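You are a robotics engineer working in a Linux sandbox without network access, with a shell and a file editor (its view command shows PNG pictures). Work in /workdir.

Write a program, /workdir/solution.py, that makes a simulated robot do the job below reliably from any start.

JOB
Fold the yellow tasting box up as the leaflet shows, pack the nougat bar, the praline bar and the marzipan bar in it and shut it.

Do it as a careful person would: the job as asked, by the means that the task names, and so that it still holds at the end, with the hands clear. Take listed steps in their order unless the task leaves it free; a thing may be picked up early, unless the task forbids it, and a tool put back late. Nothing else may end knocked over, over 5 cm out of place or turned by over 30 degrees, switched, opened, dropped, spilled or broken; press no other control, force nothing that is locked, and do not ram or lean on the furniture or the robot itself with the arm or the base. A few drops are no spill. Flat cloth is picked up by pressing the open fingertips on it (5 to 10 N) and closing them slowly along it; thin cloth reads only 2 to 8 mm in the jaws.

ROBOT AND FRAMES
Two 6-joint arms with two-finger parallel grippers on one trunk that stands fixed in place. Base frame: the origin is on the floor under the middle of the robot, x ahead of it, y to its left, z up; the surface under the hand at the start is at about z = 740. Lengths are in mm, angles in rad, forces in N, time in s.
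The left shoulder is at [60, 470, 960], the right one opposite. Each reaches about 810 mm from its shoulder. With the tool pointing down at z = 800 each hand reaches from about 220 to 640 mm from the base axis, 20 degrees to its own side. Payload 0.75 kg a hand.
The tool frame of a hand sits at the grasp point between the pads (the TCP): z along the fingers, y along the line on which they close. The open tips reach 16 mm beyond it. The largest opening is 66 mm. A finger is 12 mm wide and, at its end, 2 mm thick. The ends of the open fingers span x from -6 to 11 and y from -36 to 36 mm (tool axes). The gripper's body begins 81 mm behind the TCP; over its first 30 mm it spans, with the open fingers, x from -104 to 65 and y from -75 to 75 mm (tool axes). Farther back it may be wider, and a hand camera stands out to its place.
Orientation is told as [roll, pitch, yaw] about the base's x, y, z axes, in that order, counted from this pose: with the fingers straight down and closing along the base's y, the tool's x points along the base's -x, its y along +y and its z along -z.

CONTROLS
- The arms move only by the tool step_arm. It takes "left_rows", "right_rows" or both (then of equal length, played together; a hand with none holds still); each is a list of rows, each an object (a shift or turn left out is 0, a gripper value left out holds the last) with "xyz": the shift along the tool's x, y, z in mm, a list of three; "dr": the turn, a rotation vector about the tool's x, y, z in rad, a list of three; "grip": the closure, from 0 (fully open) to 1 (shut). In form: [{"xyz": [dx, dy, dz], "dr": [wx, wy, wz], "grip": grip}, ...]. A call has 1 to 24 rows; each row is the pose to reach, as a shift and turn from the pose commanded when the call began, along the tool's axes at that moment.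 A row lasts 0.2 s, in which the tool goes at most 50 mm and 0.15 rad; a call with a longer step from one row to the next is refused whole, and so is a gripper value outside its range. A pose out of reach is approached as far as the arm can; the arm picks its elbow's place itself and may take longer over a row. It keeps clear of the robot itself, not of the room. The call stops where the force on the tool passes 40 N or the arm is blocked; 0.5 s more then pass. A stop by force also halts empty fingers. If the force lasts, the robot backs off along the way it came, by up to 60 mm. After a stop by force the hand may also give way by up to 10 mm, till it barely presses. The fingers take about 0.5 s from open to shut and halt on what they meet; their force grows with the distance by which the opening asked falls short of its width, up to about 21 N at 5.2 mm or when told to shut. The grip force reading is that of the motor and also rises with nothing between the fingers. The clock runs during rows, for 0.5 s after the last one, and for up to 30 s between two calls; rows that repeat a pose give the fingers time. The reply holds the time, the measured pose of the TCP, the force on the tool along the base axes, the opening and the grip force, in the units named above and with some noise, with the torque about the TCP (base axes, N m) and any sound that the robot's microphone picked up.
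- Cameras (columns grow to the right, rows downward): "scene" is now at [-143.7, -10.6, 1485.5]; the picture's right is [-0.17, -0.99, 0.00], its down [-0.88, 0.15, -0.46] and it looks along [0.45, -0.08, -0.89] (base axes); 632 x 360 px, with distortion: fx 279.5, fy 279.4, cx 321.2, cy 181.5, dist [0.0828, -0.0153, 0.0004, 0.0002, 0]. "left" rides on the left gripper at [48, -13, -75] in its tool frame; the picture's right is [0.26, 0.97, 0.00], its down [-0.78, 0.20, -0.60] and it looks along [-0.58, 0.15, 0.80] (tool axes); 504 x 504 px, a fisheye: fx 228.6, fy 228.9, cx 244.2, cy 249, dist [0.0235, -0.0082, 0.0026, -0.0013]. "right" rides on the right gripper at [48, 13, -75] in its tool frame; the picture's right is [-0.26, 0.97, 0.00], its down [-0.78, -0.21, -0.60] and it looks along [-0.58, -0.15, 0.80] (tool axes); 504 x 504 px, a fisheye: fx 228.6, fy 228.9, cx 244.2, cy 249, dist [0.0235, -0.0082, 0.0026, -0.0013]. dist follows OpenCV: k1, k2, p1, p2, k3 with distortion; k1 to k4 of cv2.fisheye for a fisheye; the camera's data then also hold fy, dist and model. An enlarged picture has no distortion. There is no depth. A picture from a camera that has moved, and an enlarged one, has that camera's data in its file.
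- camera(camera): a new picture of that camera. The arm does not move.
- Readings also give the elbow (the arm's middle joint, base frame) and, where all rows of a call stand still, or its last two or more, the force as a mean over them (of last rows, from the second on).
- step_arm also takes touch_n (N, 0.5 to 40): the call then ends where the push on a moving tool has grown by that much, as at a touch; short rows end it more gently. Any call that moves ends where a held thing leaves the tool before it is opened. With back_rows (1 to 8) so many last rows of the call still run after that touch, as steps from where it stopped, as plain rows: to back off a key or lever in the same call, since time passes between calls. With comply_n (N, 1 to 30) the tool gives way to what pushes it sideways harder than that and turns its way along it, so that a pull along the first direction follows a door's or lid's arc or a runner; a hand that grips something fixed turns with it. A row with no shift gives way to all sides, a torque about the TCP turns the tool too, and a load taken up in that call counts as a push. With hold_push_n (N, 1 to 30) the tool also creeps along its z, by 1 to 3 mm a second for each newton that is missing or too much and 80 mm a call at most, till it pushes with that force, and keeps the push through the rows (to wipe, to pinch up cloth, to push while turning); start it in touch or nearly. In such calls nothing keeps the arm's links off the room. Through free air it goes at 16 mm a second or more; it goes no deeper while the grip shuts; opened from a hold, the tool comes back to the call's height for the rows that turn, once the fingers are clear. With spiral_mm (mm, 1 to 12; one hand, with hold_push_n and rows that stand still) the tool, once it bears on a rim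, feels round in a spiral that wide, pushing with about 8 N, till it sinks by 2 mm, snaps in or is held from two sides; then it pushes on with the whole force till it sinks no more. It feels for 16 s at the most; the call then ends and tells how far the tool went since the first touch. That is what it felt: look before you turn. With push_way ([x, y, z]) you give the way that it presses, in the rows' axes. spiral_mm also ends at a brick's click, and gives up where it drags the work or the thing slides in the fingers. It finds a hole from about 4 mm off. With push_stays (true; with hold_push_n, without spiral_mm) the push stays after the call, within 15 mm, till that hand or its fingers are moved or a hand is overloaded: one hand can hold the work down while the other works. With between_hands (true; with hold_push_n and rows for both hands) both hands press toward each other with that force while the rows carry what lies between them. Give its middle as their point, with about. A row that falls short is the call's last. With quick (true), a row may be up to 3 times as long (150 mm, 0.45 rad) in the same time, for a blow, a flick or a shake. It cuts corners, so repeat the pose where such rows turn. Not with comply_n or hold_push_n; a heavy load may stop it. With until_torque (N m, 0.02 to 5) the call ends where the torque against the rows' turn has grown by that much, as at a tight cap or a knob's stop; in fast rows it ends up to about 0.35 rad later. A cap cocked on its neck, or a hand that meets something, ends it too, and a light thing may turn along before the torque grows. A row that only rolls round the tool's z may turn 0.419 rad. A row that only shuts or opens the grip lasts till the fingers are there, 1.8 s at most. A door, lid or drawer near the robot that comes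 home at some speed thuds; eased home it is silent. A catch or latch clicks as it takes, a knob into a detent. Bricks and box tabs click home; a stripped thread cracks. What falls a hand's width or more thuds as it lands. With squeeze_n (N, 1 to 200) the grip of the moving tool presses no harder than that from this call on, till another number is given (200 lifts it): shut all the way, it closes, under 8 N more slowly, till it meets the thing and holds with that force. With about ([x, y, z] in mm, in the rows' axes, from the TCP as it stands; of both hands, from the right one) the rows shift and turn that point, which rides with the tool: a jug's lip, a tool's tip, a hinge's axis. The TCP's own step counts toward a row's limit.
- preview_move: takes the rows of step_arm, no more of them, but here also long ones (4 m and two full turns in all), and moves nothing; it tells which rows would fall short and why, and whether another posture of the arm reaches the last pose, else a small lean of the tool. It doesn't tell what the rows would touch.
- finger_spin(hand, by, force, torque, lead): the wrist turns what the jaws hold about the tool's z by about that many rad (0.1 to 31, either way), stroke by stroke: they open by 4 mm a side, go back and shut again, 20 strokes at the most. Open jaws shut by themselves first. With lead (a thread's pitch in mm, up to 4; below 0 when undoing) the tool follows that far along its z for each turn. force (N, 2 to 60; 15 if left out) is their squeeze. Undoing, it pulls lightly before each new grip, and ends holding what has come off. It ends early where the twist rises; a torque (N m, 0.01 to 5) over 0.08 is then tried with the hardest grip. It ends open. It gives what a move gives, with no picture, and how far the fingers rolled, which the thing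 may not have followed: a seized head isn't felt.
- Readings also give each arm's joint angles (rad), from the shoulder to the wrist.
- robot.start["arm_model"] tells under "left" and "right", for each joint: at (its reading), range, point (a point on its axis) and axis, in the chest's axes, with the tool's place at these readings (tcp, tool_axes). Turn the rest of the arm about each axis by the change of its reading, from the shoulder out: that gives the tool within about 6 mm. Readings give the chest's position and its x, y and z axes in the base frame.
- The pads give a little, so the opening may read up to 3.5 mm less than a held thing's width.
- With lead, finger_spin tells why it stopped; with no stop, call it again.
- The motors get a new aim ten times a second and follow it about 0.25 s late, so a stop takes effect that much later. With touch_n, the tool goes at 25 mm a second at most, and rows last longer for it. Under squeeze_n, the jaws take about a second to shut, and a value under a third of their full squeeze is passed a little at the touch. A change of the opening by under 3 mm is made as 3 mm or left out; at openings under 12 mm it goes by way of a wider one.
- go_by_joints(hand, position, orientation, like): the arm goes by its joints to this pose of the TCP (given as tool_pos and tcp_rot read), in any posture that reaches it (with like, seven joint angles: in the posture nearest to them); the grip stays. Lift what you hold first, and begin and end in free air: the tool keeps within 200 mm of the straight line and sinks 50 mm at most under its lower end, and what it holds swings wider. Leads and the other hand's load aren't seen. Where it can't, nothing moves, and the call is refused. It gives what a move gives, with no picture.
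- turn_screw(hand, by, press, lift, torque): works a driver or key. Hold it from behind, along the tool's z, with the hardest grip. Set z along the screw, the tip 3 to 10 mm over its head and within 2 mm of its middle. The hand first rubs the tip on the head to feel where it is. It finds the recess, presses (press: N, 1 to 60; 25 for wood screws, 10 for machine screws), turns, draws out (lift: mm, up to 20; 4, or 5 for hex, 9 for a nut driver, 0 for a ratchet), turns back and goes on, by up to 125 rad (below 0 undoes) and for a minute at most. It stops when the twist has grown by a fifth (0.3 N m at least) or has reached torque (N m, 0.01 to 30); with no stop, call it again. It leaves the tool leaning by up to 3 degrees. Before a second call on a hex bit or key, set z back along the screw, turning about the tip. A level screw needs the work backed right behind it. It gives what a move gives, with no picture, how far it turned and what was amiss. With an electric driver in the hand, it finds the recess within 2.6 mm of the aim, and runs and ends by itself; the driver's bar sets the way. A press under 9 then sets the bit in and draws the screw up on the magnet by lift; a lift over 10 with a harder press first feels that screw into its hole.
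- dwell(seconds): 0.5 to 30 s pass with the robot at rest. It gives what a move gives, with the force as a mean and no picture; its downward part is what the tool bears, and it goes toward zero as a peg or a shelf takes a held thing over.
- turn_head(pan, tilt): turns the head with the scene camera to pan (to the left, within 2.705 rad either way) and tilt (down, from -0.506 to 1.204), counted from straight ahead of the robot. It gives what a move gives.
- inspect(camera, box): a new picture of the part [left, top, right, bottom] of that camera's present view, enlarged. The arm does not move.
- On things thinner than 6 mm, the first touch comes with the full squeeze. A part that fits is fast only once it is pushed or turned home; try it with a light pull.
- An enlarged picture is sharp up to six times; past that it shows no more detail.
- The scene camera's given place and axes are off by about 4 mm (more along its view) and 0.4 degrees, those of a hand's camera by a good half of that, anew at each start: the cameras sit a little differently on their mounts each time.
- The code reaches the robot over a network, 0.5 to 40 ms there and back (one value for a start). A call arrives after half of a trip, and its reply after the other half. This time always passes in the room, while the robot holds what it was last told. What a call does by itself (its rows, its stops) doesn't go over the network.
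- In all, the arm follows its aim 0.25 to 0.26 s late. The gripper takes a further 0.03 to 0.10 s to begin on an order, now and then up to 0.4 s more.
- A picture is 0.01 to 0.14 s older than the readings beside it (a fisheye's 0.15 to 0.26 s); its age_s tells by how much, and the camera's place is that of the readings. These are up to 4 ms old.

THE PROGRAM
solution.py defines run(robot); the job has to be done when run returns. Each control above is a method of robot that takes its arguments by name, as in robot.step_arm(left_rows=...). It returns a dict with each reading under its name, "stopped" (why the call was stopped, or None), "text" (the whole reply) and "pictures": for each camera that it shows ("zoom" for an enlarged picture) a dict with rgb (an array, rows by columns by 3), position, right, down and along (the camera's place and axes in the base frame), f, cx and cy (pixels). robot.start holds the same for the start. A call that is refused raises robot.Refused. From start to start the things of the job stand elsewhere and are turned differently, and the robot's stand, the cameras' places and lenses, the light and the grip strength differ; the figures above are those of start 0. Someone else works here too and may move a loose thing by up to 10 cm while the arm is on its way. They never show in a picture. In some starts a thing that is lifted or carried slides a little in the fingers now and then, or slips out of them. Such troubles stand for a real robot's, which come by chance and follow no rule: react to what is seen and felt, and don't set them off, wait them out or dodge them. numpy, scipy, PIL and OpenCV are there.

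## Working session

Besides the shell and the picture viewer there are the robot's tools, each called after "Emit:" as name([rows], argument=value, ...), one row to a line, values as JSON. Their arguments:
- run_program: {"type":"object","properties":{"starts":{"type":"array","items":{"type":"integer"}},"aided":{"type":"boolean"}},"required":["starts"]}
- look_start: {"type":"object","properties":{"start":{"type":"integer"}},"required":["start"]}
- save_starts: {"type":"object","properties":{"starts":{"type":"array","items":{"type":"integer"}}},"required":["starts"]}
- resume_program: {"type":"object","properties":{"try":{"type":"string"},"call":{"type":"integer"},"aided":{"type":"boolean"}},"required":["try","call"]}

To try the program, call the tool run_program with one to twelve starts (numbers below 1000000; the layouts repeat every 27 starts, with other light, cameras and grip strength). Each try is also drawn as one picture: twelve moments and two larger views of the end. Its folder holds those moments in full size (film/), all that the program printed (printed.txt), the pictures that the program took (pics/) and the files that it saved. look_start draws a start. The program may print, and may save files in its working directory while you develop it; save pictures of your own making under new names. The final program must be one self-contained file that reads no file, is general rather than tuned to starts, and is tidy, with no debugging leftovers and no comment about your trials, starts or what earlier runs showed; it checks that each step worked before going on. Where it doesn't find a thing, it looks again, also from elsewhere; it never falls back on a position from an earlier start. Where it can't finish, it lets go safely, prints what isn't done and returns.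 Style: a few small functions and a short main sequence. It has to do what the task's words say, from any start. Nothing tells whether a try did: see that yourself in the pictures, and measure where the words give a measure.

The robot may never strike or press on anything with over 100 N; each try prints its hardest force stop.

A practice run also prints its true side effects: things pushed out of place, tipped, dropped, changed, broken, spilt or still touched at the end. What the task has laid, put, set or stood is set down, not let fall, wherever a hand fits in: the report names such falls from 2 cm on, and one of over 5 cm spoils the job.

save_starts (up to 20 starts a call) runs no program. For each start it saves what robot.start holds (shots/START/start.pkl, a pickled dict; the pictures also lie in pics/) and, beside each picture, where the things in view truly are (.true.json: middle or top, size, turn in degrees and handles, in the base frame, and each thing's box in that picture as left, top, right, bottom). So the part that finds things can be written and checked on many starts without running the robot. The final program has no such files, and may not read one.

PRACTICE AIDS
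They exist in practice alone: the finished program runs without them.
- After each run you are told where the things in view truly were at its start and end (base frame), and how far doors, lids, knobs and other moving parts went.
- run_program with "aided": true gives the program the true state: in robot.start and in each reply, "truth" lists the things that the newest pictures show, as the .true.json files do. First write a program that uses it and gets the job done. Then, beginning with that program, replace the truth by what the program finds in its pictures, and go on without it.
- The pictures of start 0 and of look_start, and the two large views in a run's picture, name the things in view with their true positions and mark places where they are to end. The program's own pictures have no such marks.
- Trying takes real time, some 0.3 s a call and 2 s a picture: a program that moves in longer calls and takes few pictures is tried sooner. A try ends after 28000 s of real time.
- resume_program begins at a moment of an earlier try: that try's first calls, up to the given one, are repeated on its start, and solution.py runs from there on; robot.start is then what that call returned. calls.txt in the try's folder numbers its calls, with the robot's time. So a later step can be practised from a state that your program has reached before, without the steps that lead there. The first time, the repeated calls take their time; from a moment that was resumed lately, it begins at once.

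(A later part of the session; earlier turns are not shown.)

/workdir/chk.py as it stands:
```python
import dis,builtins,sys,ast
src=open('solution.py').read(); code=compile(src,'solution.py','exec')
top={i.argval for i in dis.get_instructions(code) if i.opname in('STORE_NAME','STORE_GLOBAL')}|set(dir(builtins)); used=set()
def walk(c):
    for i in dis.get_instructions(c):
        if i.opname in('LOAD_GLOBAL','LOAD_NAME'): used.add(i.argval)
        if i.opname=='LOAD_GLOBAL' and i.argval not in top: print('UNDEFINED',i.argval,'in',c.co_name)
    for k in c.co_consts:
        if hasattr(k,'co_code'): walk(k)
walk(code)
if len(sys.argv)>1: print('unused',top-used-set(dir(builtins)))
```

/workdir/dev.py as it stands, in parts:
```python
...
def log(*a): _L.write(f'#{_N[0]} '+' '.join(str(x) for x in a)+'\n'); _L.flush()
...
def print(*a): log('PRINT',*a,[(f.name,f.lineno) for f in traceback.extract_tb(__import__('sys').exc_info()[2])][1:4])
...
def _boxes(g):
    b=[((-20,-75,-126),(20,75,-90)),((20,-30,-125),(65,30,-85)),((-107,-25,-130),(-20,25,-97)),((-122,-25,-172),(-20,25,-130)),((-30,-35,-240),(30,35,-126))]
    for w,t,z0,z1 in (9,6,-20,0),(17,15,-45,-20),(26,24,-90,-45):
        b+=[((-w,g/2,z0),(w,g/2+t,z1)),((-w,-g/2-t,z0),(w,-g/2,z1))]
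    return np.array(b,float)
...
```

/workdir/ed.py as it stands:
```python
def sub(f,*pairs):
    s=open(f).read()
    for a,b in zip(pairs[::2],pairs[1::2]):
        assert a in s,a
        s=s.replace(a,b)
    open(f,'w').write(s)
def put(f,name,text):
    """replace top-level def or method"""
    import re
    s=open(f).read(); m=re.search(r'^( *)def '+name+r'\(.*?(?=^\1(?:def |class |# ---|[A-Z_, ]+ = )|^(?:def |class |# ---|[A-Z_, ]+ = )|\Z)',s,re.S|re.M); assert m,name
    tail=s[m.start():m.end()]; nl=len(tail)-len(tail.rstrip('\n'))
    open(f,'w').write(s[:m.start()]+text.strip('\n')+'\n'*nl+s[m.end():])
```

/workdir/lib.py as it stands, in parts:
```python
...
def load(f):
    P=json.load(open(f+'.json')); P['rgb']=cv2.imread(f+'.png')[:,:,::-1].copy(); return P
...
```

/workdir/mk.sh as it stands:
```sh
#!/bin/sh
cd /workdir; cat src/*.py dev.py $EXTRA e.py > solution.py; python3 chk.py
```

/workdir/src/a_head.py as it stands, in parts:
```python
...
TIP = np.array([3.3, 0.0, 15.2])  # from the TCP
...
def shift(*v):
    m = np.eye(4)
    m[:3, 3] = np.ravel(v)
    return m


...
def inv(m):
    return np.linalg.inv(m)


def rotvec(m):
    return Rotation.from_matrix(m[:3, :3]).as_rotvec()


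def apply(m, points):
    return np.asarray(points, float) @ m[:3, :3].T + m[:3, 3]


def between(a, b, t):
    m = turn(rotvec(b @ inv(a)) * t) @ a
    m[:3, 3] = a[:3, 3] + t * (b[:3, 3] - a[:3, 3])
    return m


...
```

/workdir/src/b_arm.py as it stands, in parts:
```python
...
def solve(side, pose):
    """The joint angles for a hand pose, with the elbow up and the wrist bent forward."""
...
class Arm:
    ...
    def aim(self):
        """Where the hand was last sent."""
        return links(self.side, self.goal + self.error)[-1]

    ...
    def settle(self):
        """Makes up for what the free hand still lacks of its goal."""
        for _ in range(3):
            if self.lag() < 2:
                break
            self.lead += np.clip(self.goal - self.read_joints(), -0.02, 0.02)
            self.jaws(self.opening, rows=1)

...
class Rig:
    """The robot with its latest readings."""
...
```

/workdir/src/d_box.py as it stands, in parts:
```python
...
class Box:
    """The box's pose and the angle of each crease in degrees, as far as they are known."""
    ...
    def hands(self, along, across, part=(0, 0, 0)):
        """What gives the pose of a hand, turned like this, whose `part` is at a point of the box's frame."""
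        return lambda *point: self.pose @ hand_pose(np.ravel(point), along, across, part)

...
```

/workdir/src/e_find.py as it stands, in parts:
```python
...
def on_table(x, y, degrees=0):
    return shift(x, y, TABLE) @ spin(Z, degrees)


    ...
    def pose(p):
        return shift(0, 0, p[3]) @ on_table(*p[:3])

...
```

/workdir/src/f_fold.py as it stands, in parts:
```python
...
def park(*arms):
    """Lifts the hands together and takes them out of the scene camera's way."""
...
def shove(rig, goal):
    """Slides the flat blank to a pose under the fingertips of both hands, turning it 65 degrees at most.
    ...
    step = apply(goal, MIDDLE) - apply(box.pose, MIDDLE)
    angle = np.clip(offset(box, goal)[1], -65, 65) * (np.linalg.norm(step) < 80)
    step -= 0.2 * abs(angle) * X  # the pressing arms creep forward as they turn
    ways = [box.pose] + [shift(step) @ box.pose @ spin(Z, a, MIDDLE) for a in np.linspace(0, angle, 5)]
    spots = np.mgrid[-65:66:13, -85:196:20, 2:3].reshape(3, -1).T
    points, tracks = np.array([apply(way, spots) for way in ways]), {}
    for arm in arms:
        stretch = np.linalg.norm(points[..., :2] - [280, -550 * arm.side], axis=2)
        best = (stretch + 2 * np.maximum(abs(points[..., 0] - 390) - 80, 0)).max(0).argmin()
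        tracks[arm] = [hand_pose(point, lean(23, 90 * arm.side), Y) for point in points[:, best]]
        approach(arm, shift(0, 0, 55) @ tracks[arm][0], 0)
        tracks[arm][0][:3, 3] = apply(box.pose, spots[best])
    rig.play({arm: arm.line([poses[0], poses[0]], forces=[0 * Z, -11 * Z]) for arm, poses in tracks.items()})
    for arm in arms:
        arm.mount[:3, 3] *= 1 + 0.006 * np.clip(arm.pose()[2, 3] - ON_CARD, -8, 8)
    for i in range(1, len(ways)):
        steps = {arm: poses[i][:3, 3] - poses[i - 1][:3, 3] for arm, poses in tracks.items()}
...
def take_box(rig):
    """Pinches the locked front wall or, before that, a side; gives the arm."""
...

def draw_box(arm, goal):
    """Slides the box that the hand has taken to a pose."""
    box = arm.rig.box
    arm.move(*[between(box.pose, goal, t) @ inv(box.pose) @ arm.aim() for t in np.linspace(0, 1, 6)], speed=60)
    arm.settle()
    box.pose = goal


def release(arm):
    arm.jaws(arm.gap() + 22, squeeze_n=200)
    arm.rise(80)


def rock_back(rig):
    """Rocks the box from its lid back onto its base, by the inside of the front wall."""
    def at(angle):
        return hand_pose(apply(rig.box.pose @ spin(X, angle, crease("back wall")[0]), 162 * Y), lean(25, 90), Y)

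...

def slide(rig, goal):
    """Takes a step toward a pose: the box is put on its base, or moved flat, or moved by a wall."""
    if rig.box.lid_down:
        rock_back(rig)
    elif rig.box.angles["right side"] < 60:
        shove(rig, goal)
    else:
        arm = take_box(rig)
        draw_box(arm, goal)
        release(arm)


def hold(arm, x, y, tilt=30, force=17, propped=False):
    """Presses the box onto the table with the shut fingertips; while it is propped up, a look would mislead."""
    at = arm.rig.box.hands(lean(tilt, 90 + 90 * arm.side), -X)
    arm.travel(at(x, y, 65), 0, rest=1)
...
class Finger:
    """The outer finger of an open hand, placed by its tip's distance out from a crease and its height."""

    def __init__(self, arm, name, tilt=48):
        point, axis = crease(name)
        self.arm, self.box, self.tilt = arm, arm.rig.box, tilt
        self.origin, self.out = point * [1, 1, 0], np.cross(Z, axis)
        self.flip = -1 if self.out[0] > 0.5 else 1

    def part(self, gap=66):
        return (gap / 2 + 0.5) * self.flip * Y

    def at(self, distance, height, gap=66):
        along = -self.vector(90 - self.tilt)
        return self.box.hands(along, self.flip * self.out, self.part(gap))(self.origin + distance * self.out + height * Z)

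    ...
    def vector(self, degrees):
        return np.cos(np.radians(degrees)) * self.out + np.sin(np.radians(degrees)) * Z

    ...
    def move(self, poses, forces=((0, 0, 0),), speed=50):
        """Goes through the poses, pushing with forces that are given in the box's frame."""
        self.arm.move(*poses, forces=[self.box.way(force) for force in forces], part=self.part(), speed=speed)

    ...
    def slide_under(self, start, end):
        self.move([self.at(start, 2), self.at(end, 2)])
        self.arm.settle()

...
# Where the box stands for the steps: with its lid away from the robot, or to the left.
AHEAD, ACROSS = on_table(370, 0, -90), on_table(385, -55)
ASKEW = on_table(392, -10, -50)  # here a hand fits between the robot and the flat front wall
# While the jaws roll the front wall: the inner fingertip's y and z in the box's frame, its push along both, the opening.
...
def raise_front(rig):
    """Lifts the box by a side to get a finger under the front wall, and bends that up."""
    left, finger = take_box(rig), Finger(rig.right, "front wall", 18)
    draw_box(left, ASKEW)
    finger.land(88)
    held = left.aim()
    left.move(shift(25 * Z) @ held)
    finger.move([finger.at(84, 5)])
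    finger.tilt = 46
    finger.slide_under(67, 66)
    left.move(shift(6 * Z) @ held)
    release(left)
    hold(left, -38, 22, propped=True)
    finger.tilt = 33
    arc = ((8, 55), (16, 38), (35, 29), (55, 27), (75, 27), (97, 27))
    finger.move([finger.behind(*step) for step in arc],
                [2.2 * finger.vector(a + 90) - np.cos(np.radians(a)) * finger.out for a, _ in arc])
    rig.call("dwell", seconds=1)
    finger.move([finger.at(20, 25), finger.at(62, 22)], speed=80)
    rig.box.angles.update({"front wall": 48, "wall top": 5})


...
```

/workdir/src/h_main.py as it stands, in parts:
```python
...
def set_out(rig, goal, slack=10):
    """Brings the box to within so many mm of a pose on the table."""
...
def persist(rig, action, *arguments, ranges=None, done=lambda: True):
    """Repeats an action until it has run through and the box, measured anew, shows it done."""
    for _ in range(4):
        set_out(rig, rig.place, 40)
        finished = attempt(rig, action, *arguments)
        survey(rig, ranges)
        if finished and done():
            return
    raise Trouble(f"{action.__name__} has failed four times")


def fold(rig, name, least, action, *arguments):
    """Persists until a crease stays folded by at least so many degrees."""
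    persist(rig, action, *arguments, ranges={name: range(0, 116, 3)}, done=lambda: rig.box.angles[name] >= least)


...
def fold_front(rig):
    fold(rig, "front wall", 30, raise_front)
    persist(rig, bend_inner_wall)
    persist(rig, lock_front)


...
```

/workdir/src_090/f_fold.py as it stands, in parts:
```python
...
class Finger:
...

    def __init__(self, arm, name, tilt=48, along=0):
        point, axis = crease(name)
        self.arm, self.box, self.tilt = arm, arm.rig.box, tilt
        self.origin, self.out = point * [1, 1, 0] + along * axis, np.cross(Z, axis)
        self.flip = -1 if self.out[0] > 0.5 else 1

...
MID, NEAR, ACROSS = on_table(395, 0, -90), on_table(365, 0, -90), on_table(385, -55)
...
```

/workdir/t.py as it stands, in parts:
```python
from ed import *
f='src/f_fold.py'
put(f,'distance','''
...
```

```bash
cd /workdir && cp e.py e_full.py && cat > e.py <<'E'
def experiment(robot):
    rig=Rig(robot); P=pickle.load(open('/workdir/poses.pkl','rb')); park(*rig.arms)
    def clear(m,g):
        A=_boxes(66*(1-g)); p=apply(m,(A[:,None,0]+_G*(A[:,None,1]-A[:,None,0])).reshape(-1,3)); return np.hypot(np.maximum(p[:,0]-130,0),np.maximum(p[:,2]-760,0)).min()
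    by={}
    for n,a,m,g in P: by.setdefault((n,a),[]).append((clear(m,g),len(by.get((n,a),[])),m,g))
    for (n,a),v in by.items():
        v.sort(key=lambda t:t[:2]); arm=getattr(rig,n)
        if v[0][0]>130: continue
        for c,_,m,g in v[0],v[4]:
            o=[]
            for dx in 0,10,20,35:
                ms=[shift(TIP)@inv(arm.command)@k@shift(-TIP) for k in (shift(40,0,60)@m,shift(-dx,0,0)@m)]
                r=robot.preview_move(**{n+'_rows':[dict(xyz=k[:3,3].tolist(),dr=rotvec(k).tolist(),grip=g) for k in ms]})['text']
                o.append(re.findall(r'([\d.]+) mm',r)[:1])
            log(n,a,round(c),m[:3,3],m[:3,2],o,r[:150] if a=='raise_front' else '')
E
./mk.sh
```

```text
(no output)
```

Emit:
run_program(starts=[0], aided=true)

```text
start 0: the program ran to its end; ended at 8 s after 76 calls; force stops 0; side effects: none; picture: runs/092_start0/film.png
truly, at the start (base frame, mm): yellow tasting box middle [451.0, 51.0, 741.0], turned -165.0 degrees; nougat bar middle [348.0, -268.0, 750.0], turned -109.0 degrees; yellow tasting box inside top [451.0, 49.0, 743.0], turned -165.0 degrees; praline bar middle [462.0, -299.0, 750.0], turned -160.0 degrees; marzipan bar middle [493.0, 418.0, 750.0], turned -143.0 degrees; yellow tasting box inner wall middle [418.0, 170.0, 741.0], turned to 0.0 degrees (shut 90.0, open 0.0); yellow tasting box wall top middle [424.0, 149.0, 741.0], turned to -0.0 degrees (shut 90.0, open 0.0); yellow tasting box front wall middle [429.0, 128.0, 741.0], turned to -0.0 degrees (shut 90.0, open 0.0); yellow tasting box right back ear middle [375.0, -52.0, 741.0], turned to 0.0 degrees (shut 90.0, open 0.0); yellow tasting box right lid wing middle [405.0, -125.0, 741.0], turned to 0.0 degrees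 (shut 90.0, open 0.0); yellow tasting box right front ear middle [333.0, 102.0, 741.0], turned to -0.0 degrees (shut 90.0, open 0.0); yellow tasting box right side middle [354.0, 24.0, 741.0], turned to 0.0 degrees (shut 90.0, open 0.0); yellow tasting box left front ear middle [526.0, 155.0, 741.0], turned to 0.0 degrees (shut 90.0, open 0.0); yellow tasting box lid middle [492.0, -99.0, 741.0], turned to -0.0 degrees (shut 90.0, open 0.0); yellow tasting box back wall middle [472.0, -27.0, 741.0], turned to -0.0 degrees (shut 90.0, open 0.0); yellow tasting box lid flap middle [510.0, -167.0, 741.0], turned to 0.0 degrees (shut 90.0, open 0.0)
truly, at the end (base frame, mm): yellow tasting box middle [451.0, 51.0, 741.0], turned -165.0 degrees; nougat bar middle [348.0, -268.0, 750.0], turned -109.0 degrees; yellow tasting box inside top [451.0, 49.0, 743.0], turned -165.0 degrees; praline bar middle [462.0, -299.0, 750.0], turned -160.0 degrees; marzipan bar middle [493.0, 418.0, 750.0], turned -143.0 degrees; yellow tasting box inner wall middle [418.0, 170.0, 741.0], turned to 0.0 degrees (shut 90.0, open 0.0); yellow tasting box wall top middle [424.0, 149.0, 741.0], turned to -0.0 degrees (shut 90.0, open 0.0); yellow tasting box right lid wing middle [405.0, -125.0, 741.0], turned to 0.0 degrees (shut 90.0, open 0.0); yellow tasting box right front ear middle [333.0, 102.0, 741.0], turned to -0.0 degrees (shut 90.0, open 0.0); yellow tasting box front wall middle [429.0, 128.0, 741.0], turned to -0.0 degrees (shut 90.0, open 0.0); yellow tasting box lid flap middle [510.0, -167.0, 741.0], turned to 0.0 degrees (shut 90.0, open 0.0); yellow tasting box left front ear middle [526.0, 155.0, 741.0], turned to 0.0 degrees (shut 90.0, open 0.0); yellow tasting box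 right back ear middle [375.0, -52.0, 741.0], turned to 0.0 degrees (shut 90.0, open 0.0); yellow tasting box lid middle [492.0, -99.0, 741.0], turned to -0.0 degrees (shut 90.0, open 0.0)
truly, parts that move: yellow tasting box inner wall turns from 90 (shut) to 0 (open) degrees: 0 at the start, 0 to 0 on the way, 0 at the end; yellow tasting box wall top turns from 90 (shut) to 0 (open) degrees: -0 at the start, -0 to -0 on the way, -0 at the end; yellow tasting box front wall turns from 90 (shut) to 0 (open) degrees: -0 at the start, -0 to -0 on the way, -0 at the end; yellow tasting box right back ear turns from 90 (shut) to 0 (open) degrees: 0 at the start, 0 to 0 on the way, 0 at the end; yellow tasting box right lid wing turns from 90 (shut) to 0 (open) degrees: 0 at the start, 0 to 0 on the way, 0 at the end; yellow tasting box right front ear turns from 90 (shut) to 0 (open) degrees: -0 at the start, -0 to -0 on the way, -0 at the end; yellow tasting box right side turns from 90 (shut) to 0 (open) degrees: 0 at the start, 0 to 0 on the way, 0 at the end; yellow tasting box left front ear turns from 90 (shut) to 0 (open) degrees: 0 at the start, 0 to 0 on the way, 0 at the end
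```

```bash
cd /workdir && cat runs/092*/log.txt
```

```text
#4 left slide 118 [303.8  78.  726.5] [-0.  -0.3 -0.9] [[], [], [], []] 
#4 left slide 129 [315.7  77.  726.2] [-0.  -0.3 -0.9] [[], [], [], []] 
#4 right slide 95 [278.2 -64.8 731.8] [-0.   0.4 -0.9] [[], [], [], []] 
#4 right slide 118 [303.8 -77.8 726.5] [-0.   0.3 -0.9] [[], [], [], []] 
#4 right fold_ear 116 [278.3 -83.  759.1] [-0.2  0.3 -0.9] [['58.0'], ['58.0'], ['58.0'], ['58.0']] 
#4 right fold_ear 120 [277.1 -80.2 759.3] [-0.2  0.3 -0.9] [[], [], [], []] 
#4 left fold_ear 124 [276.1  82.2 757.2] [-0.2 -0.1 -1. ] [['88.0'], ['88.0'], ['88.0'], ['88.0']] 
#4 left fold_ear 128 [279.   75.6 760.3] [-0.2 -0.1 -1. ] [[], [], [], []] 
#4 right raise_front 70 [310.6 -77.5 766.4] [ 0.6  0.5 -0.7] [['9.0'], ['10.0'], ['11.0'], ['24.0']] right hand would fall short: row 2 (row 2: the arm would meet the robot's body; short by 24.0 mm and 0.0 rad; no clear posture reaches the last pose f
#4 right raise_front 96 [308.9 -72.9 778.2] [ 0.4  0.4 -0.8] [[], [], [], ['12.0']] right hand would fall short: row 2 (row 2: the arm would meet the robot's body; short by 12.0 mm and 0.0 rad; no clear posture reaches the last pose f
#4 right bend_inner_wall 72 [281.1 -41.4 773.9] [ 0.4  0.3 -0.8] [['9.0'], ['18.0'], ['26.0'], ['31.0']] 
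#4 right bend_inner_wall 74 [271.4 -41.3 783.4] [ 0.4  0.3 -0.8] [['12.0'], ['13.0'], ['18.0'], ['33.0']] 
#4 left lock_front 112 [323.5  66.1 757.6] [ 0.2 -0.8 -0.5] [[], [], [], []] 
#4 left lock_front 124 [309.7 146.  824.5] [ 0.2 -0.9 -0.5] [[], [], [], []] 
#4 right lock_front 93 [243.4 -46.2 797.3] [-0.   0.2 -1. ] [[], [], ['8.0'], ['21.0']] 
#4 right lock_front 112 [264.  -43.4 800.5] [-0.   0.2 -1. ] [[], [], [], []] 
#4 right shut_lid 126 [ 357.9 -107.2  751.2] [-0.1  0.8 -0.6] [[], [], [], []] 
#4 right shut_lid 149 [383.1 -99.7 787.3] [-0.   0.9 -0.5] [[], [], [], []] 
```

```bash
cd /workdir && python3 - <<'E'
from ed import *
sub('src/f_fold.py','on_table(392, -10, -50)','on_table(393, -25, -42)','on_table(370, 0, -90)','on_table(377, 0, -90)',
'''        self.flip = -1 if self.out[0] > 0.5 else 1
''','','(gap / 2 + 0.5) * self.flip * Y','-(gap / 2 + 0.5) * self.arm.side * Y','''        along = -self.vector(90 - self.tilt)
        return self.box.hands(along, self.flip * self.out, self.part(gap))(self.origin + distance * self.out + height * Z)''',
'''        at = self.box.hands(-self.vector(90 - self.tilt), -self.arm.side * self.out, self.part(gap))
        return at(self.origin + distance * self.out + height * Z)''')
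sub('src/h_main.py','''    fold(rig, "front wall", 30, raise_front)
    persist(rig, bend_inner_wall)
''','''    set_out(rig, ASKEW)
    fold(rig, "front wall", 30, raise_front)
    persist(rig, bend_inner_wall)
    set_out(rig, AHEAD)
''')
sub('src/f_fold.py','''    draw_box(left, ASKEW)
''','','''def draw_box(arm, goal):
    """Slides the box that the hand has taken to a pose."""
    box = arm.rig.box
    arm.move(*[between(box.pose, goal, t) @ inv(box.pose) @ arm.aim() for t in np.linspace(0, 1, 6)], speed=60)
    arm.settle()
    box.pose = goal


''','')
put('src/f_fold.py','slide','''
def slide(rig, goal):
    """Takes a step toward a pose: the box is put on its base, or moved flat, or moved by a wall."""
    box = rig.box
    if box.lid_down:
        rock_back(rig)
    elif box.angles["right side"] < 60:
        shove(rig, goal)
    else:
        arm = take_box(rig)
        arm.move(*[between(box.pose, goal, t) @ inv(box.pose) @ arm.aim() for t in np.linspace(0, 1, 6)], speed=60)
        arm.settle()
        box.pose = goal
        release(arm)
''')
E
cp e.py e_prev.py; ./mk.sh; python3 mock.py
```

```text
#216 PRINT raise_front: the right hand cannot reach there [('raise_front', 1046), ('slide_under', 947), ('_fmove', 1620)]
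#234 PRINT raise_front: the right hand cannot reach there [('raise_front', 1046), ('slide_under', 947), ('_fmove', 1620)]
#252 PRINT raise_front: the right hand cannot reach there [('raise_front', 1046), ('slide_under', 947), ('_fmove', 1620)]
#270 PRINT raise_front: the right hand cannot reach there [('raise_front', 1046), ('slide_under', 947), ('_fmove', 1620)]
#279 EXC [('experiment', 75), ('steps', 1602), ('fold_front', 1428), ('fold', 1379), ('persist', 1374)] Trouble('raise_front has failed four times')
#197 MARK after 3 fold_ears t 270.79999999999995 real 8
```

```bash
cd /workdir && cat > t20.py <<'E'
from lib import *
np.set_printoptions(precision=2)
for pl in (393,-25,-42),(393,-10,-50),(393,10,-42),(393,20,-30),(393,0,-55),(400,0,-60),(425,0,-90),(385,40,0):
    arm=SimpleNamespace(side=1,rig=SimpleNamespace(box=Box(on_table(*pl))))
    print(pl,*[solve(1,Finger(arm,'front wall',t).at(66,2))[3:] for t in (33,40,46)])
E
python3 t20.py
```

```text
(393, -25, -42) [-2.11  0.09 -2.48] [-2.78  0.27 -1.81] [-2.88  0.45 -1.7 ]
(393, -10, -50) [-1.43  0.21 -2.96] [-2.13  0.31 -2.24] [-2.38  0.46 -1.96]
(393, 10, -42) [-1.34  0.11  3.07] [-2.51  0.22 -2.03] [-2.73  0.39 -1.81]
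(393, 20, -30) [1.07 0.08 0.4 ] [ 2.68  0.19 -1.21] [ 2.86  0.37 -1.4 ]
(393, 0, -55) [-1.24  0.3  -3.03] [-1.8   0.36 -2.45] [-2.08  0.48 -2.14]
(400, 0, -60) [-1.14  0.37 -3.04] [-1.6   0.42 -2.56] [-1.87  0.51 -2.26]
(425, 0, -90) [-0.76  0.86 -2.95] [-0.93  0.89 -2.78] [-1.06  0.94 -2.65]
(385, 40, 0) [ 0.91  0.54 -0.02] [ 1.23  0.56 -0.35] [ 1.46  0.61 -0.6 ]
```

```bash
cd /workdir && python3 - <<'E'
from ed import *
sub('src/f_fold.py','''AHEAD, ACROSS = on_table(377, 0, -90), on_table(385, -55)
ASKEW = on_table(393, -25, -42)  #''','''NEAR, ACROSS = on_table(370, 0, -90), on_table(385, -55)
FAR = on_table(413, 0, -90)  #''','''np.cross(Z, axis)
''','''np.cross(Z, axis)
        self.flip = -1 if self.out[0] > 0.5 else 1
''','-(gap / 2 + 0.5) * self.arm.side * Y','(gap / 2 + 0.5) * self.flip * Y','-self.arm.side * self.out, self.part(gap))','self.flip * self.out, self.part(gap))',
'def __init__(self, arm, name, tilt=48):','def __init__(self, arm, name, tilt=48, along=0):','point * [1, 1, 0],','point * [1, 1, 0] + along * axis,',
'''"front wall", 18)
''','''"front wall", 18, 12)
    draw_box(left, FAR)
''','''        arm.move(*[between(box.pose, goal, t) @ inv(box.pose) @ arm.aim() for t in np.linspace(0, 1, 6)], speed=60)
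        arm.settle()
        box.pose = goal
''','''        draw_box(arm, goal)
''','''def release(arm):''','''def draw_box(arm, goal):
    """Slides the box that the hand has taken to a pose."""
    box = arm.rig.box
    arm.move(*[between(box.pose, goal, t) @ inv(box.pose) @ arm.aim() for t in np.linspace(0, 1, 6)], speed=60)
    arm.settle()
    box.pose = goal


def release(arm):''','left.move(shift(25 * Z) @ held)','left.move(shift(28 * Z) @ held)','finger.slide_under(67, 66)','finger.slide_under(58, 56)','left.move(shift(6 * Z) @ held)','left.move(shift(12 * Z) @ held)',
'2 * np.maximum(abs(points[..., 0] - 390) - 80, 0)','3 * np.maximum(abs(points[..., 0] - 395) - 80, 0)')
sub('src/h_main.py','''    set_out(rig, ASKEW)
''','''    rig.place = between(NEAR, FAR, 0.7)
''','''    persist(rig, bend_inner_wall)
    set_out(rig, AHEAD)
''','''    rig.place = FAR
    persist(rig, bend_inner_wall)
''','AHEAD','NEAR')
E
./mk.sh; python3 mock.py; python3 - <<'E'
import pickle
P=pickle.load(open('/workdir/poses.pkl','rb'))
print(min(m[0,3] for n,a,m,g in P if a=='slide' and m[2,3]<745))
E
```

```text
#506 MARK after 8 shut t 737.0000000000013 real 28
297.37918486531964
```

```bash
cd /workdir && python3 - <<'E'
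from ed import *
sub('src/f_fold.py','''    draw_box(left, FAR)
''','','''        draw_box(arm, goal)
''','''        arm.move(*[between(box.pose, goal, t) @ inv(box.pose) @ arm.aim() for t in np.linspace(0, 1, 6)], speed=60)
        arm.settle()
        box.pose = goal
''','''def draw_box(arm, goal):
    """Slides the box that the hand has taken to a pose."""
    box = arm.rig.box
    arm.move(*[between(box.pose, goal, t) @ inv(box.pose) @ arm.aim() for t in np.linspace(0, 1, 6)], speed=60)
    arm.settle()
    box.pose = goal


''','')
sub('src/h_main.py','''    rig.place = between(NEAR, FAR, 0.7)
''','''    set_out(rig, FAR)
''','''    rig.place = FAR
''','','''    for _ in range(4):
        set_out(rig, rig.place, 40)
''','''    for slack in 35, 20, 10, 10:
        set_out(rig, rig.place, slack)
''')
E
cp e_full.py e.py; ./mk.sh; python3 mock.py
```

```text
#515 MARK after 8 shut t 748.7000000000013 real 28
```

Emit:
run_program(starts=[4,7,8,11,12,13], aided=true)

```text
start 4: the program ran to its end; ended at 518 s after 350 calls; force stops 0; side effects: none; picture: runs/093_start4/film.png
truly, at the start (base frame, mm): yellow tasting box middle [478.0, -55.0, 741.0], turned 7.0 degrees; nougat bar middle [370.0, -277.0, 750.0], turned 1.0 degrees; yellow tasting box inside top [478.0, -53.0, 743.0], turned 7.0 degrees; praline bar middle [570.0, -272.0, 750.0], turned -176.0 degrees; marzipan bar middle [487.0, 314.0, 750.0], turned -165.0 degrees; yellow tasting box left lid wing middle [369.0, 91.0, 741.0], turned to 0.0 degrees (shut 90.0, open 0.0); yellow tasting box left back ear middle [369.0, 12.0, 741.0], turned to 0.0 degrees (shut 90.0, open 0.0); yellow tasting box inner wall middle [493.0, -178.0, 741.0], turned to 0.0 degrees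 (shut 90.0, open 0.0); yellow tasting box lid middle [459.0, 99.0, 741.0], turned to -0.0 degrees (shut 90.0, open 0.0); yellow tasting box lid flap middle [450.0, 169.0, 741.0], turned to 0.0 degrees (shut 90.0, open 0.0); yellow tasting box wall top middle [490.0, -156.0, 741.0], turned to -0.0 degrees (shut 90.0, open 0.0); yellow tasting box left front ear middle [389.0, -147.0, 741.0], turned to 0.0 degrees (shut 90.0, open 0.0); yellow tasting box front wall middle [488.0, -135.0, 741.0], turned to -0.0 degrees (shut 90.0, open 0.0); yellow tasting box back wall middle [468.0, 25.0, 741.0], turned to -0.0 degrees (shut 90.0, open 0.0); yellow tasting box left side middle [378.0, -67.0, 741.0], turned to 0.0 degrees (shut 90.0, open 0.0); yellow tasting box right lid wing middle [548.0, 113.0, 741.0], turned to 0.0 degrees (shut 90.0, open 0.0)
truly, at the end (base frame, mm): yellow tasting box middle [417.0, -7.0, 742.0], turned -90.0 degrees; nougat bar middle [370.0, -277.0, 750.0], turned 1.0 degrees; yellow tasting box inside top [419.0, -7.0, 743.0], turned -90.0 degrees; praline bar middle [570.0, -272.0, 750.0], turned -176.0 degrees; marzipan bar middle [487.0, 314.0, 750.0], turned -165.0 degrees; yellow tasting box right side middle [418.0, -91.0, 760.0], turned to 82.4 degrees (shut 90.0, open 0.0); yellow tasting box right front ear middle [357.0, -69.0, 763.0], turned to 82.6 degrees (shut 90.0, open 0.0); yellow tasting box left side middle [417.0, 80.0, 759.0], turned to 73.9 degrees (shut 90.0, open 0.0); yellow tasting box left front ear middle [357.0, 58.0, 765.0], turned to 84.3 degrees (shut 90.0, open 0.0); yellow tasting box right back ear middle [479.0, -69.0, 762.0], turned to 83.0 degrees (shut 90.0, open 0.0)
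truly, parts that move: yellow tasting box left lid wing turns from 90 (shut) to 0 (open) degrees: 0 at the start, 0 to 4.4 on the way, 1.3 at the end; yellow tasting box left back ear turns from 90 (shut) to 0 (open) degrees: 0 at the start, -7.3 to 147 on the way, 82.9 at the end; yellow tasting box inner wall turns from 90 (shut) to 0 (open) degrees: 0 at the start, 0 to 0.3 on the way, 0.2 at the end; yellow tasting box lid turns from 90 (shut) to 0 (open) degrees: -0 at the start, -0.1 to 0.3 on the way, -0 at the end; yellow tasting box lid flap turns from 90 (shut) to 0 (open) degrees: 0 at the start, 0 to 0.1 on the way, 0.1 at the end; yellow tasting box wall top turns from 90 (shut) to 0 (open) degrees: -0 at the start, -0 to 0.5 on the way, 0.4 at the end; yellow tasting box left front ear turns from 90 (shut) to 0 (open) degrees: 0 at the start, -7.4 to 150 on the way, 84.3 at the end; yellow tasting box front wall turns from 90 (shut) to 0 (open) degrees: -0 at the start, -3.7 to 3.7 on the way, 0.7 at the end

start 7: the program ran to its end; ended at 1030 s after 674 calls; force stops 4, the hardest at 52 N; side effects: none; picture: runs/093_start7/film.png
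truly, at the start (base frame, mm): yellow tasting box middle [479.0, 103.0, 741.0], turned 15.0 degrees; nougat bar middle [546.0, -268.0, 750.0], turned -113.0 degrees; yellow tasting box inside top [478.0, 105.0, 743.0], turned 15.0 degrees; praline bar middle [638.0, -196.0, 750.0], turned 121.0 degrees; marzipan bar middle [323.0, -6.0, 750.0], turned 88.0 degrees; yellow tasting box left side middle [382.0, 77.0, 741.0], turned to 0.0 degrees (shut 90.0, open 0.0); yellow tasting box left back ear middle [361.0, 153.0, 741.0], turned to 0.0 degrees (shut 90.0, open 0.0); yellow tasting box left front ear middle [404.0, -1.0, 741.0], turned to 0.0 degrees (shut 90.0, open 0.0); yellow tasting box left lid wing middle [350.0, 231.0, 741.0], turned to 0.0 degrees (shut 90.0, open 0.0); yellow tasting box back wall middle [457.0, 180.0, 741.0], turned to -0.0 degrees (shut 90.0, open 0.0); yellow tasting box front wall middle [500.0, 26.0, 741.0], turned to -0.0 degrees (shut 90.0, open 0.0); yellow tasting box lid middle [437.0, 253.0, 741.0], turned to -0.0 degrees (shut 90.0, open 0.0); yellow tasting box wall top middle [506.0, 5.0, 741.0], turned to -0.0 degrees (shut 90.0, open 0.0); yellow tasting box inner wall middle [511.0, -16.0, 741.0], turned to 0.0 degrees (shut 90.0, open 0.0); yellow tasting box lid flap middle [419.0, 321.0, 741.0], turned to 0.0 degrees (shut 90.0, open 0.0); yellow tasting box right side middle [575.0, 130.0, 741.0], turned to 0.0 degrees (shut 90.0, open 0.0)
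truly, at the end (base frame, mm): yellow tasting box middle [389.0, -85.0, 741.0], turned 0.0 degrees; nougat bar middle [438.0, -61.0, 753.0], turned 0.0 degrees; yellow tasting box inside top [389.0, -83.0, 743.0], turned 0.0 degrees; praline bar middle [392.0, -57.0, 753.0], turned 179.0 degrees; marzipan bar middle [347.0, -58.0, 753.0], turned -177.0 degrees; yellow tasting box wall top middle [389.0, -143.0, 779.0], turned to 90.2 degrees (shut 90.0, open 0.0); yellow tasting box front wall middle [389.0, -147.0, 760.0], turned to 89.2 degrees (shut 90.0, open 0.0); yellow tasting box inner wall middle [389.0, -140.0, 760.0], turned to 88.7 degrees (shut 90.0, open 0.0); yellow tasting box left side middle [308.0, -84.0, 760.0], turned to 89.0 degrees (shut 90.0, open 0.0); yellow tasting box lid flap middle [390.0, -16.0, 891.0], turned to 56.2 degrees (shut 90.0, open 0.0); yellow tasting box left lid wing middle [314.0, -15.0, 829.0], turned to 94.7 degrees (shut 90.0, open 0.0); yellow tasting box right side middle [471.0, -85.0, 760.0], turned to 89.0 degrees (shut 90.0, open 0.0); class paper cup middle [303.0, 783.0, 788.0], turned -45.0 degrees; yellow tasting box lid middle [390.0, -2.0, 827.0], turned to 40.7 degrees (shut 90.0, open 0.0)
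truly, parts that move: yellow tasting box left side turns from 90 (shut) to 0 (open) degrees: 0 at the start, -0.1 to 137.6 on the way, 89 at the end; yellow tasting box left back ear turns from 90 (shut) to 0 (open) degrees: 0 at the start, -7.4 to 150.7 on the way, 88.2 at the end; yellow tasting box left front ear turns from 90 (shut) to 0 (open) degrees: 0 at the start, -7.4 to 150.3 on the way, 89.4 at the end; yellow tasting box left lid wing turns from 90 (shut) to 0 (open) degrees: 0 at the start, 0 to 161.2 on the way, 94.7 at the end; yellow tasting box back wall turns from 90 (shut) to 0 (open) degrees: -0 at the start, -0.1 to 91.2 on the way, 77 at the end; yellow tasting box front wall turns from 90 (shut) to 0 (open) degrees: -0 at the start, -0 to 91.6 on the way, 89.2 at the end; yellow tasting box lid turns from 90 (shut) to 0 (open) degrees: -0 at the start, -0.2 to 71.6 on the way, 40.7 at the end; yellow tasting box wall top turns from 90 (shut) to 0 (open) degrees: -0 at the start, -0 to 91.9 on the way, 90.2 at the end

start 8: the program ran to its end; ended at 594 s after 403 calls; force stops 0; side effects: tasting inner is still touched; picture: runs/093_start8/film.png
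truly, at the start (base frame, mm): yellow tasting box middle [484.0, 77.0, 741.0], turned -33.0 degrees; nougat bar middle [575.0, -227.0, 750.0], turned -35.0 degrees; yellow tasting box inside top [485.0, 78.0, 743.0], turned -33.0 degrees; praline bar middle [377.0, -240.0, 750.0], turned -175.0 degrees; marzipan bar middle [394.0, 271.0, 750.0], turned 78.0 degrees; yellow tasting box left side middle [400.0, 132.0, 741.0], turned to 0.0 degrees (shut 90.0, open 0.0); yellow tasting box left front ear middle [356.0, 64.0, 741.0], turned to 0.0 degrees (shut 90.0, open 0.0); yellow tasting box left back ear middle [444.0, 198.0, 741.0], turned to 0.0 degrees (shut 90.0, open 0.0); yellow tasting box front wall middle [440.0, 10.0, 741.0], turned to -0.0 degrees (shut 90.0, open 0.0); yellow tasting box wall top middle [428.0, -9.0, 741.0], turned to -0.0 degrees (shut 90.0, open 0.0); yellow tasting box inner wall middle [417.0, -27.0, 741.0], turned to 0.0 degrees (shut 90.0, open 0.0); yellow tasting box back wall middle [528.0, 144.0, 741.0], turned to -0.0 degrees (shut 90.0, open 0.0); yellow tasting box left lid wing middle [495.0, 258.0, 741.0], turned to 0.0 degrees (shut 90.0, open 0.0); yellow tasting box right front ear middle [524.0, -45.0, 741.0], turned to -0.0 degrees (shut 90.0, open 0.0); yellow tasting box lid middle [569.0, 207.0, 741.0], turned to -0.0 degrees (shut 90.0, open 0.0); yellow tasting box right side middle [568.0, 22.0, 741.0], turned to 0.0 degrees (shut 90.0, open 0.0)
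truly, at the end (base frame, mm): yellow tasting box middle [420.0, 11.0, 742.0], turned -89.0 degrees; nougat bar middle [593.0, -360.0, 750.0], turned -54.0 degrees; yellow tasting box inside top [422.0, 11.0, 744.0], turned -89.0 degrees; praline bar middle [486.0, -293.0, 750.0], turned -174.0 degrees; marzipan bar middle [366.0, 375.0, 750.0], turned 87.0 degrees; yellow tasting box inner wall middle [296.0, 9.0, 745.0], turned to 0.1 degrees (shut 90.0, open 0.0); yellow tasting box wall top middle [318.0, 9.0, 744.0], turned to -0.1 degrees (shut 90.0, open 0.0); yellow tasting box front wall middle [340.0, 10.0, 744.0], turned to 0.3 degrees (shut 90.0, open 0.0); yellow tasting box left front ear middle [359.0, 75.0, 767.0], turned to 86.0 degrees (shut 90.0, open 0.0); yellow tasting box right front ear middle [361.0, -51.0, 765.0], turned to 83.9 degrees (shut 90.0, open 0.0); yellow tasting box left side middle [419.0, 98.0, 760.0], turned to 74.1 degrees (shut 90.0, open 0.0); yellow tasting box left back ear middle [479.0, 78.0, 765.0], turned to 85.7 degrees (shut 90.0, open 0.0); yellow tasting box right side middle [422.0, -73.0, 761.0], turned to 82.3 degrees (shut 90.0, open 0.0); yellow tasting box back wall middle [500.0, 12.0, 742.0], turned to 0.8 degrees (shut 90.0, open 0.0); yellow tasting box right back ear middle [482.0, -51.0, 763.0], turned to 83.8 degrees (shut 90.0, open 0.0); yellow tasting box left lid wing middle [576.0, 104.0, 742.0], turned to 1.3 degrees (shut 90.0, open 0.0)
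truly, parts that move: yellow tasting box left side turns from 90 (shut) to 0 (open) degrees: 0 at the start, 0 to 142 on the way, 74.1 at the end; yellow tasting box left front ear turns from 90 (shut) to 0 (open) degrees: 0 at the start, -17.8 to 152.8 on the way, 86 at the end; yellow tasting box left back ear turns from 90 (shut) to 0 (open) degrees: 0 at the start, -17.7 to 152.4 on the way, 85.7 at the end; yellow tasting box front wall turns from 90 (shut) to 0 (open) degrees: -0 at the start, -0.6 to 3 on the way, 0.3 at the end; yellow tasting box wall top turns from 90 (shut) to 0 (open) degrees: -0 at the start, -0.2 to 0.3 on the way, -0.1 at the end; yellow tasting box inner wall turns from 90 (shut) to 0 (open) degrees: 0 at the start, 0 to 0.3 on the way, 0.1 at the end; yellow tasting box back wall turns from 90 (shut) to 0 (open) degrees: -0 at the start, -0 to 7.3 on the way, 0.8 at the end; yellow tasting box left lid wing turns from 90 (shut) to 0 (open) degrees: 0 at the start, 0 to 4.5 on the way, 1.3 at the end

start 11: the program ran to its end; ended at 155 s after 117 calls; force stops 0; side effects: none; picture: runs/093_start11/film.png
truly, at the start (base frame, mm): yellow tasting box middle [459.0, 37.0, 741.0], turned 4.0 degrees; nougat bar middle [412.0, -248.0, 750.0], turned 65.0 degrees; yellow tasting box inside top [459.0, 38.0, 743.0], turned 4.0 degrees; praline bar middle [643.0, -95.0, 750.0], turned -19.0 degrees; marzipan bar middle [499.0, 316.0, 750.0], turned -76.0 degrees; yellow tasting box left lid wing middle [357.0, 188.0, 741.0], turned to 0.0 degrees (shut 90.0, open 0.0); yellow tasting box lid middle [448.0, 192.0, 741.0], turned to -0.0 degrees (shut 90.0, open 0.0); yellow tasting box left back ear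 middle [353.0, 109.0, 741.0], turned to 0.0 degrees (shut 90.0, open 0.0); yellow tasting box lid flap middle [442.0, 262.0, 741.0], turned to 0.0 degrees (shut 90.0, open 0.0); yellow tasting box back wall middle [453.0, 117.0, 741.0], turned to -0.0 degrees (shut 90.0, open 0.0); yellow tasting box left side middle [359.0, 30.0, 741.0], turned to 0.0 degrees (shut 90.0, open 0.0); yellow tasting box right lid wing middle [538.0, 201.0, 741.0], turned to 0.0 degrees (shut 90.0, open 0.0); yellow tasting box left front ear middle [365.0, -51.0, 741.0], turned to 0.0 degrees (shut 90.0, open 0.0); yellow tasting box right back ear middle [553.0, 123.0, 741.0], turned to 0.0 degrees (shut 90.0, open 0.0); yellow tasting box inner wall middle [468.0, -87.0, 741.0], turned to 0.0 degrees (shut 90.0, open 0.0); yellow tasting box wall top middle [466.0, -65.0, 741.0], turned to -0.0 degrees (shut 90.0, open 0.0)
truly, at the end (base frame, mm): yellow tasting box middle [459.0, 37.0, 741.0], turned 4.0 degrees; nougat bar middle [365.0, -357.0, 750.0], turned 55.0 degrees; yellow tasting box inside top [459.0, 38.0, 743.0], turned 4.0 degrees; praline bar middle [643.0, -95.0, 750.0], turned -19.0 degrees; marzipan bar middle [499.0, 316.0, 750.0], turned -76.0 degrees; yellow tasting box lid flap middle [442.0, 262.0, 741.0], turned to 0.0 degrees (shut 90.0, open 0.0); yellow tasting box left lid wing middle [357.0, 188.0, 741.0], turned to 0.0 degrees (shut 90.0, open 0.0); yellow tasting box lid middle [448.0, 192.0, 741.0], turned to -0.0 degrees (shut 90.0, open 0.0); yellow tasting box left back ear middle [353.0, 109.0, 741.0], turned to 0.0 degrees (shut 90.0, open 0.0); yellow tasting box right lid wing middle [538.0, 201.0, 741.0], turned to 0.0 degrees (shut 90.0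, open 0.0); yellow tasting box back wall middle [453.0, 117.0, 741.0], turned to -0.0 degrees (shut 90.0, open 0.0); yellow tasting box inner wall middle [468.0, -87.0, 741.0], turned to 0.0 degrees (shut 90.0, open 0.0); yellow tasting box left front ear middle [365.0, -51.0, 741.0], turned to 0.0 degrees (shut 90.0, open 0.0)
truly, parts that move: yellow tasting box left lid wing turns from 90 (shut) to 0 (open) degrees: 0 at the start, 0 to 0 on the way, 0 at the end; yellow tasting box lid turns from 90 (shut) to 0 (open) degrees: -0 at the start, -0 to -0 on the way, -0 at the end; yellow tasting box left back ear turns from 90 (shut) to 0 (open) degrees: 0 at the start, 0 to 0 on the way, 0 at the end; yellow tasting box lid flap turns from 90 (shut) to 0 (open) degrees: 0 at the start, 0 to 0 on the way, 0 at the end; yellow tasting box back wall turns from 90 (shut) to 0 (open) degrees: -0 at the start, -0 to -0 on the way, -0 at the end; yellow tasting box left side turns from 90 (shut) to 0 (open) degrees: 0 at the start, 0 to 0 on the way, 0 at the end; yellow tasting box right lid wing turns from 90 (shut) to 0 (open) degrees: 0 at the start, 0 to 0 on the way, 0 at the end; yellow tasting box left front ear turns from 90 (shut) to 0 (open) degrees: 0 at the start, 0 to 0 on the way, 0 at the end

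start 12: the program ran to its end; ended at 157 s after 131 calls; force stops 0; side effects: none; picture: runs/093_start12/film.png
truly, at the start (base frame, mm): yellow tasting box middle [445.0, 135.0, 741.0], turned 147.0 degrees; nougat bar middle [435.0, -317.0, 750.0], turned -154.0 degrees; yellow tasting box inside top [444.0, 134.0, 743.0], turned 147.0 degrees; praline bar middle [574.0, -256.0, 750.0], turned 165.0 degrees; marzipan bar middle [468.0, 396.0, 750.0], turned 25.0 degrees; yellow tasting box lid flap middle [321.0, -54.0, 741.0], turned to 0.0 degrees (shut 90.0, open 0.0); yellow tasting box right side middle [361.0, 190.0, 741.0], turned to 0.0 degrees (shut 90.0, open 0.0); yellow tasting box right front ear middle [405.0, 258.0, 741.0], turned to 0.0 degrees (shut 90.0, open 0.0); yellow tasting box left lid wing middle [434.0, -46.0, 741.0], turned to 0.0 degrees (shut 90.0, open 0.0); yellow tasting box right back ear middle [318.0, 123.0, 741.0], turned to 0.0 degrees (shut 90.0, open 0.0); yellow tasting box lid middle [360.0, 5.0, 741.0], turned to -0.0 degrees (shut 90.0, open 0.0); yellow tasting box front wall middle [489.0, 203.0, 741.0], turned to -0.0 degrees (shut 90.0, open 0.0); yellow tasting box back wall middle [401.0, 68.0, 741.0], turned to -0.0 degrees (shut 90.0, open 0.0); yellow tasting box wall top middle [500.0, 221.0, 741.0], turned to -0.0 degrees (shut 90.0, open 0.0); yellow tasting box inner wall middle [512.0, 239.0, 741.0], turned to 0.0 degrees (shut 90.0, open 0.0); yellow tasting box right lid wing middle [283.0, 53.0, 741.0], turned to 0.0 degrees (shut 90.0, open 0.0)
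truly, at the end (base frame, mm): yellow tasting box middle [382.0, 2.0, 742.0], turned -92.0 degrees; nougat bar middle [435.0, -317.0, 750.0], turned -154.0 degrees; yellow tasting box inside top [384.0, 2.0, 743.0], turned -92.0 degrees; praline bar middle [574.0, -256.0, 750.0], turned 165.0 degrees; marzipan bar middle [468.0, 396.0, 750.0], turned 25.0 degrees; yellow tasting box left front ear middle [305.0, 105.0, 742.0], turned to 0.1 degrees (shut 90.0, open 0.0); yellow tasting box right front ear middle [297.0, -95.0, 742.0], turned to 0.1 degrees (shut 90.0, open 0.0); yellow tasting box right side middle [378.0, -98.0, 742.0], turned to 0.1 degrees (shut 90.0, open 0.0); yellow tasting box left side middle [386.0, 102.0, 742.0], turned to 0.3 degrees (shut 90.0, open 0.0); yellow tasting box right back ear middle [457.0, -101.0, 742.0], turned to 0.1 degrees (shut 90.0, open 0.0); yellow tasting box left back ear middle [465.0, 98.0, 742.0], turned to 0.0 degrees (shut 90.0, open 0.0)
truly, parts that move: yellow tasting box lid flap turns from 90 (shut) to 0 (open) degrees: 0 at the start, 0 to 0.1 on the way, 0.1 at the end; yellow tasting box right side turns from 90 (shut) to 0 (open) degrees: 0 at the start, 0 to 0.1 on the way, 0.1 at the end; yellow tasting box right front ear turns from 90 (shut) to 0 (open) degrees: 0 at the start, 0 to 0.1 on the way, 0.1 at the end; yellow tasting box left lid wing turns from 90 (shut) to 0 (open) degrees: 0 at the start, 0 to 0.1 on the way, 0.1 at the end; yellow tasting box right back ear turns from 90 (shut) to 0 (open) degrees: 0 at the start, 0 to 0.1 on the way, 0.1 at the end; yellow tasting box lid turns from 90 (shut) to 0 (open) degrees: -0 at the start, -0 to 0.1 on the way, 0 at the end; yellow tasting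 box front wall turns from 90 (shut) to 0 (open) degrees: -0 at the start, -0 to 0.1 on the way, 0.1 at the end; yellow tasting box back wall turns from 90 (shut) to 0 (open) degrees: -0 at the start, -0.1 to -0 on the way, -0 at the end

start 13: the program ran to its end; ended at 228 s after 193 calls; force stops 4, the hardest at 47 N; side effects: none; picture: runs/093_start13/film.png
truly, at the start (base frame, mm): yellow tasting box middle [424.0, -48.0, 741.0], turned 165.0 degrees; nougat bar middle [388.0, -400.0, 750.0], turned -141.0 degrees; yellow tasting box inside top [423.0, -50.0, 743.0], turned 165.0 degrees; praline bar middle [542.0, -318.0, 750.0], turned -65.0 degrees; marzipan bar middle [591.0, 279.0, 750.0], turned -104.0 degrees; yellow tasting box right front ear middle [348.0, 55.0, 741.0], turned to -0.0 degrees (shut 90.0, open 0.0); yellow tasting box inner wall middle [455.0, 71.0, 741.0], turned to 0.0 degrees (shut 90.0, open 0.0); yellow tasting box wall top middle [450.0, 50.0, 741.0], turned to -0.0 degrees (shut 90.0, open 0.0); yellow tasting box front wall middle [444.0, 29.0, 741.0], turned to -0.0 degrees (shut 90.0, open 0.0); yellow tasting box right side middle [327.0, -23.0, 741.0], turned to 0.0 degrees (shut 90.0, open 0.0); yellow tasting box lid flap middle [366.0, -267.0, 741.0], turned to 0.0 degrees (shut 90.0, open 0.0); yellow tasting box right back ear middle [307.0, -100.0, 741.0], turned to 0.0 degrees (shut 90.0, open 0.0); yellow tasting box lid middle [384.0, -199.0, 741.0], turned to -0.0 degrees (shut 90.0, open 0.0); yellow tasting box right lid wing middle [296.0, -178.0, 741.0], turned to 0.0 degrees (shut 90.0, open 0.0); yellow tasting box left front ear middle [541.0, 5.0, 741.0], turned to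 0.0 degrees (shut 90.0, open 0.0); yellow tasting box back wall middle [403.0, -126.0, 741.0], turned to -0.0 degrees (shut 90.0, open 0.0)
truly, at the end (base frame, mm): yellow tasting box middle [373.0, 14.0, 742.0], turned -96.0 degrees; nougat bar middle [388.0, -400.0, 750.0], turned -141.0 degrees; yellow tasting box inside top [375.0, 14.0, 743.0], turned -96.0 degrees; praline bar middle [542.0, -318.0, 750.0], turned -65.0 degrees; marzipan bar middle [591.0, 279.0, 750.0], turned -104.0 degrees; yellow tasting box left front ear middle [303.0, 121.0, 746.0], turned to 0.3 degrees (shut 90.0, open 0.0); yellow tasting box left side middle [383.0, 113.0, 746.0], turned to 14.9 degrees (shut 90.0, open 0.0); yellow tasting box right side middle [363.0, -85.0, 742.0], turned to 1.3 degrees (shut 90.0, open 0.0); yellow tasting box right front ear middle [282.0, -77.0, 742.0], turned to 0.1 degrees (shut 90.0, open 0.0); yellow tasting box right back ear middle [442.0, -93.0, 742.0], turned to 0.1 degrees (shut 90.0, open 0.0); yellow tasting box left back ear middle [462.0, 105.0, 747.0], turned to 0.6 degrees (shut 90.0, open 0.0); yellow tasting box right lid wing middle [521.0, -92.0, 742.0], turned to 0.1 degrees (shut 90.0, open 0.0)
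truly, parts that move: yellow tasting box right front ear turns from 90 (shut) to 0 (open) degrees: -0 at the start, -0 to 0.1 on the way, 0.1 at the end; yellow tasting box inner wall turns from 90 (shut) to 0 (open) degrees: 0 at the start, 0 to 0 on the way, -0 at the end; yellow tasting box wall top turns from 90 (shut) to 0 (open) degrees: -0 at the start, -0 to 0.2 on the way, 0.2 at the end; yellow tasting box front wall turns from 90 (shut) to 0 (open) degrees: -0 at the start, -0 to 2.8 on the way, 1 at the end; yellow tasting box right side turns from 90 (shut) to 0 (open) degrees: 0 at the start, 0 to 6.8 on the way, 1.3 at the end; yellow tasting box lid flap turns from 90 (shut) to 0 (open) degrees: 0 at the start, 0 to 0.1 on the way, 0.1 at the end; yellow tasting box right back ear turns from 90 (shut) to 0 (open) degrees: 0 at the start, 0 to 0.1 on the way, 0.1 at the end; yellow tasting box lid turns from 90 (shut) to 0 (open) degrees: -0 at the start, -0.1 to 0.1 on the way, 0 at the end
```

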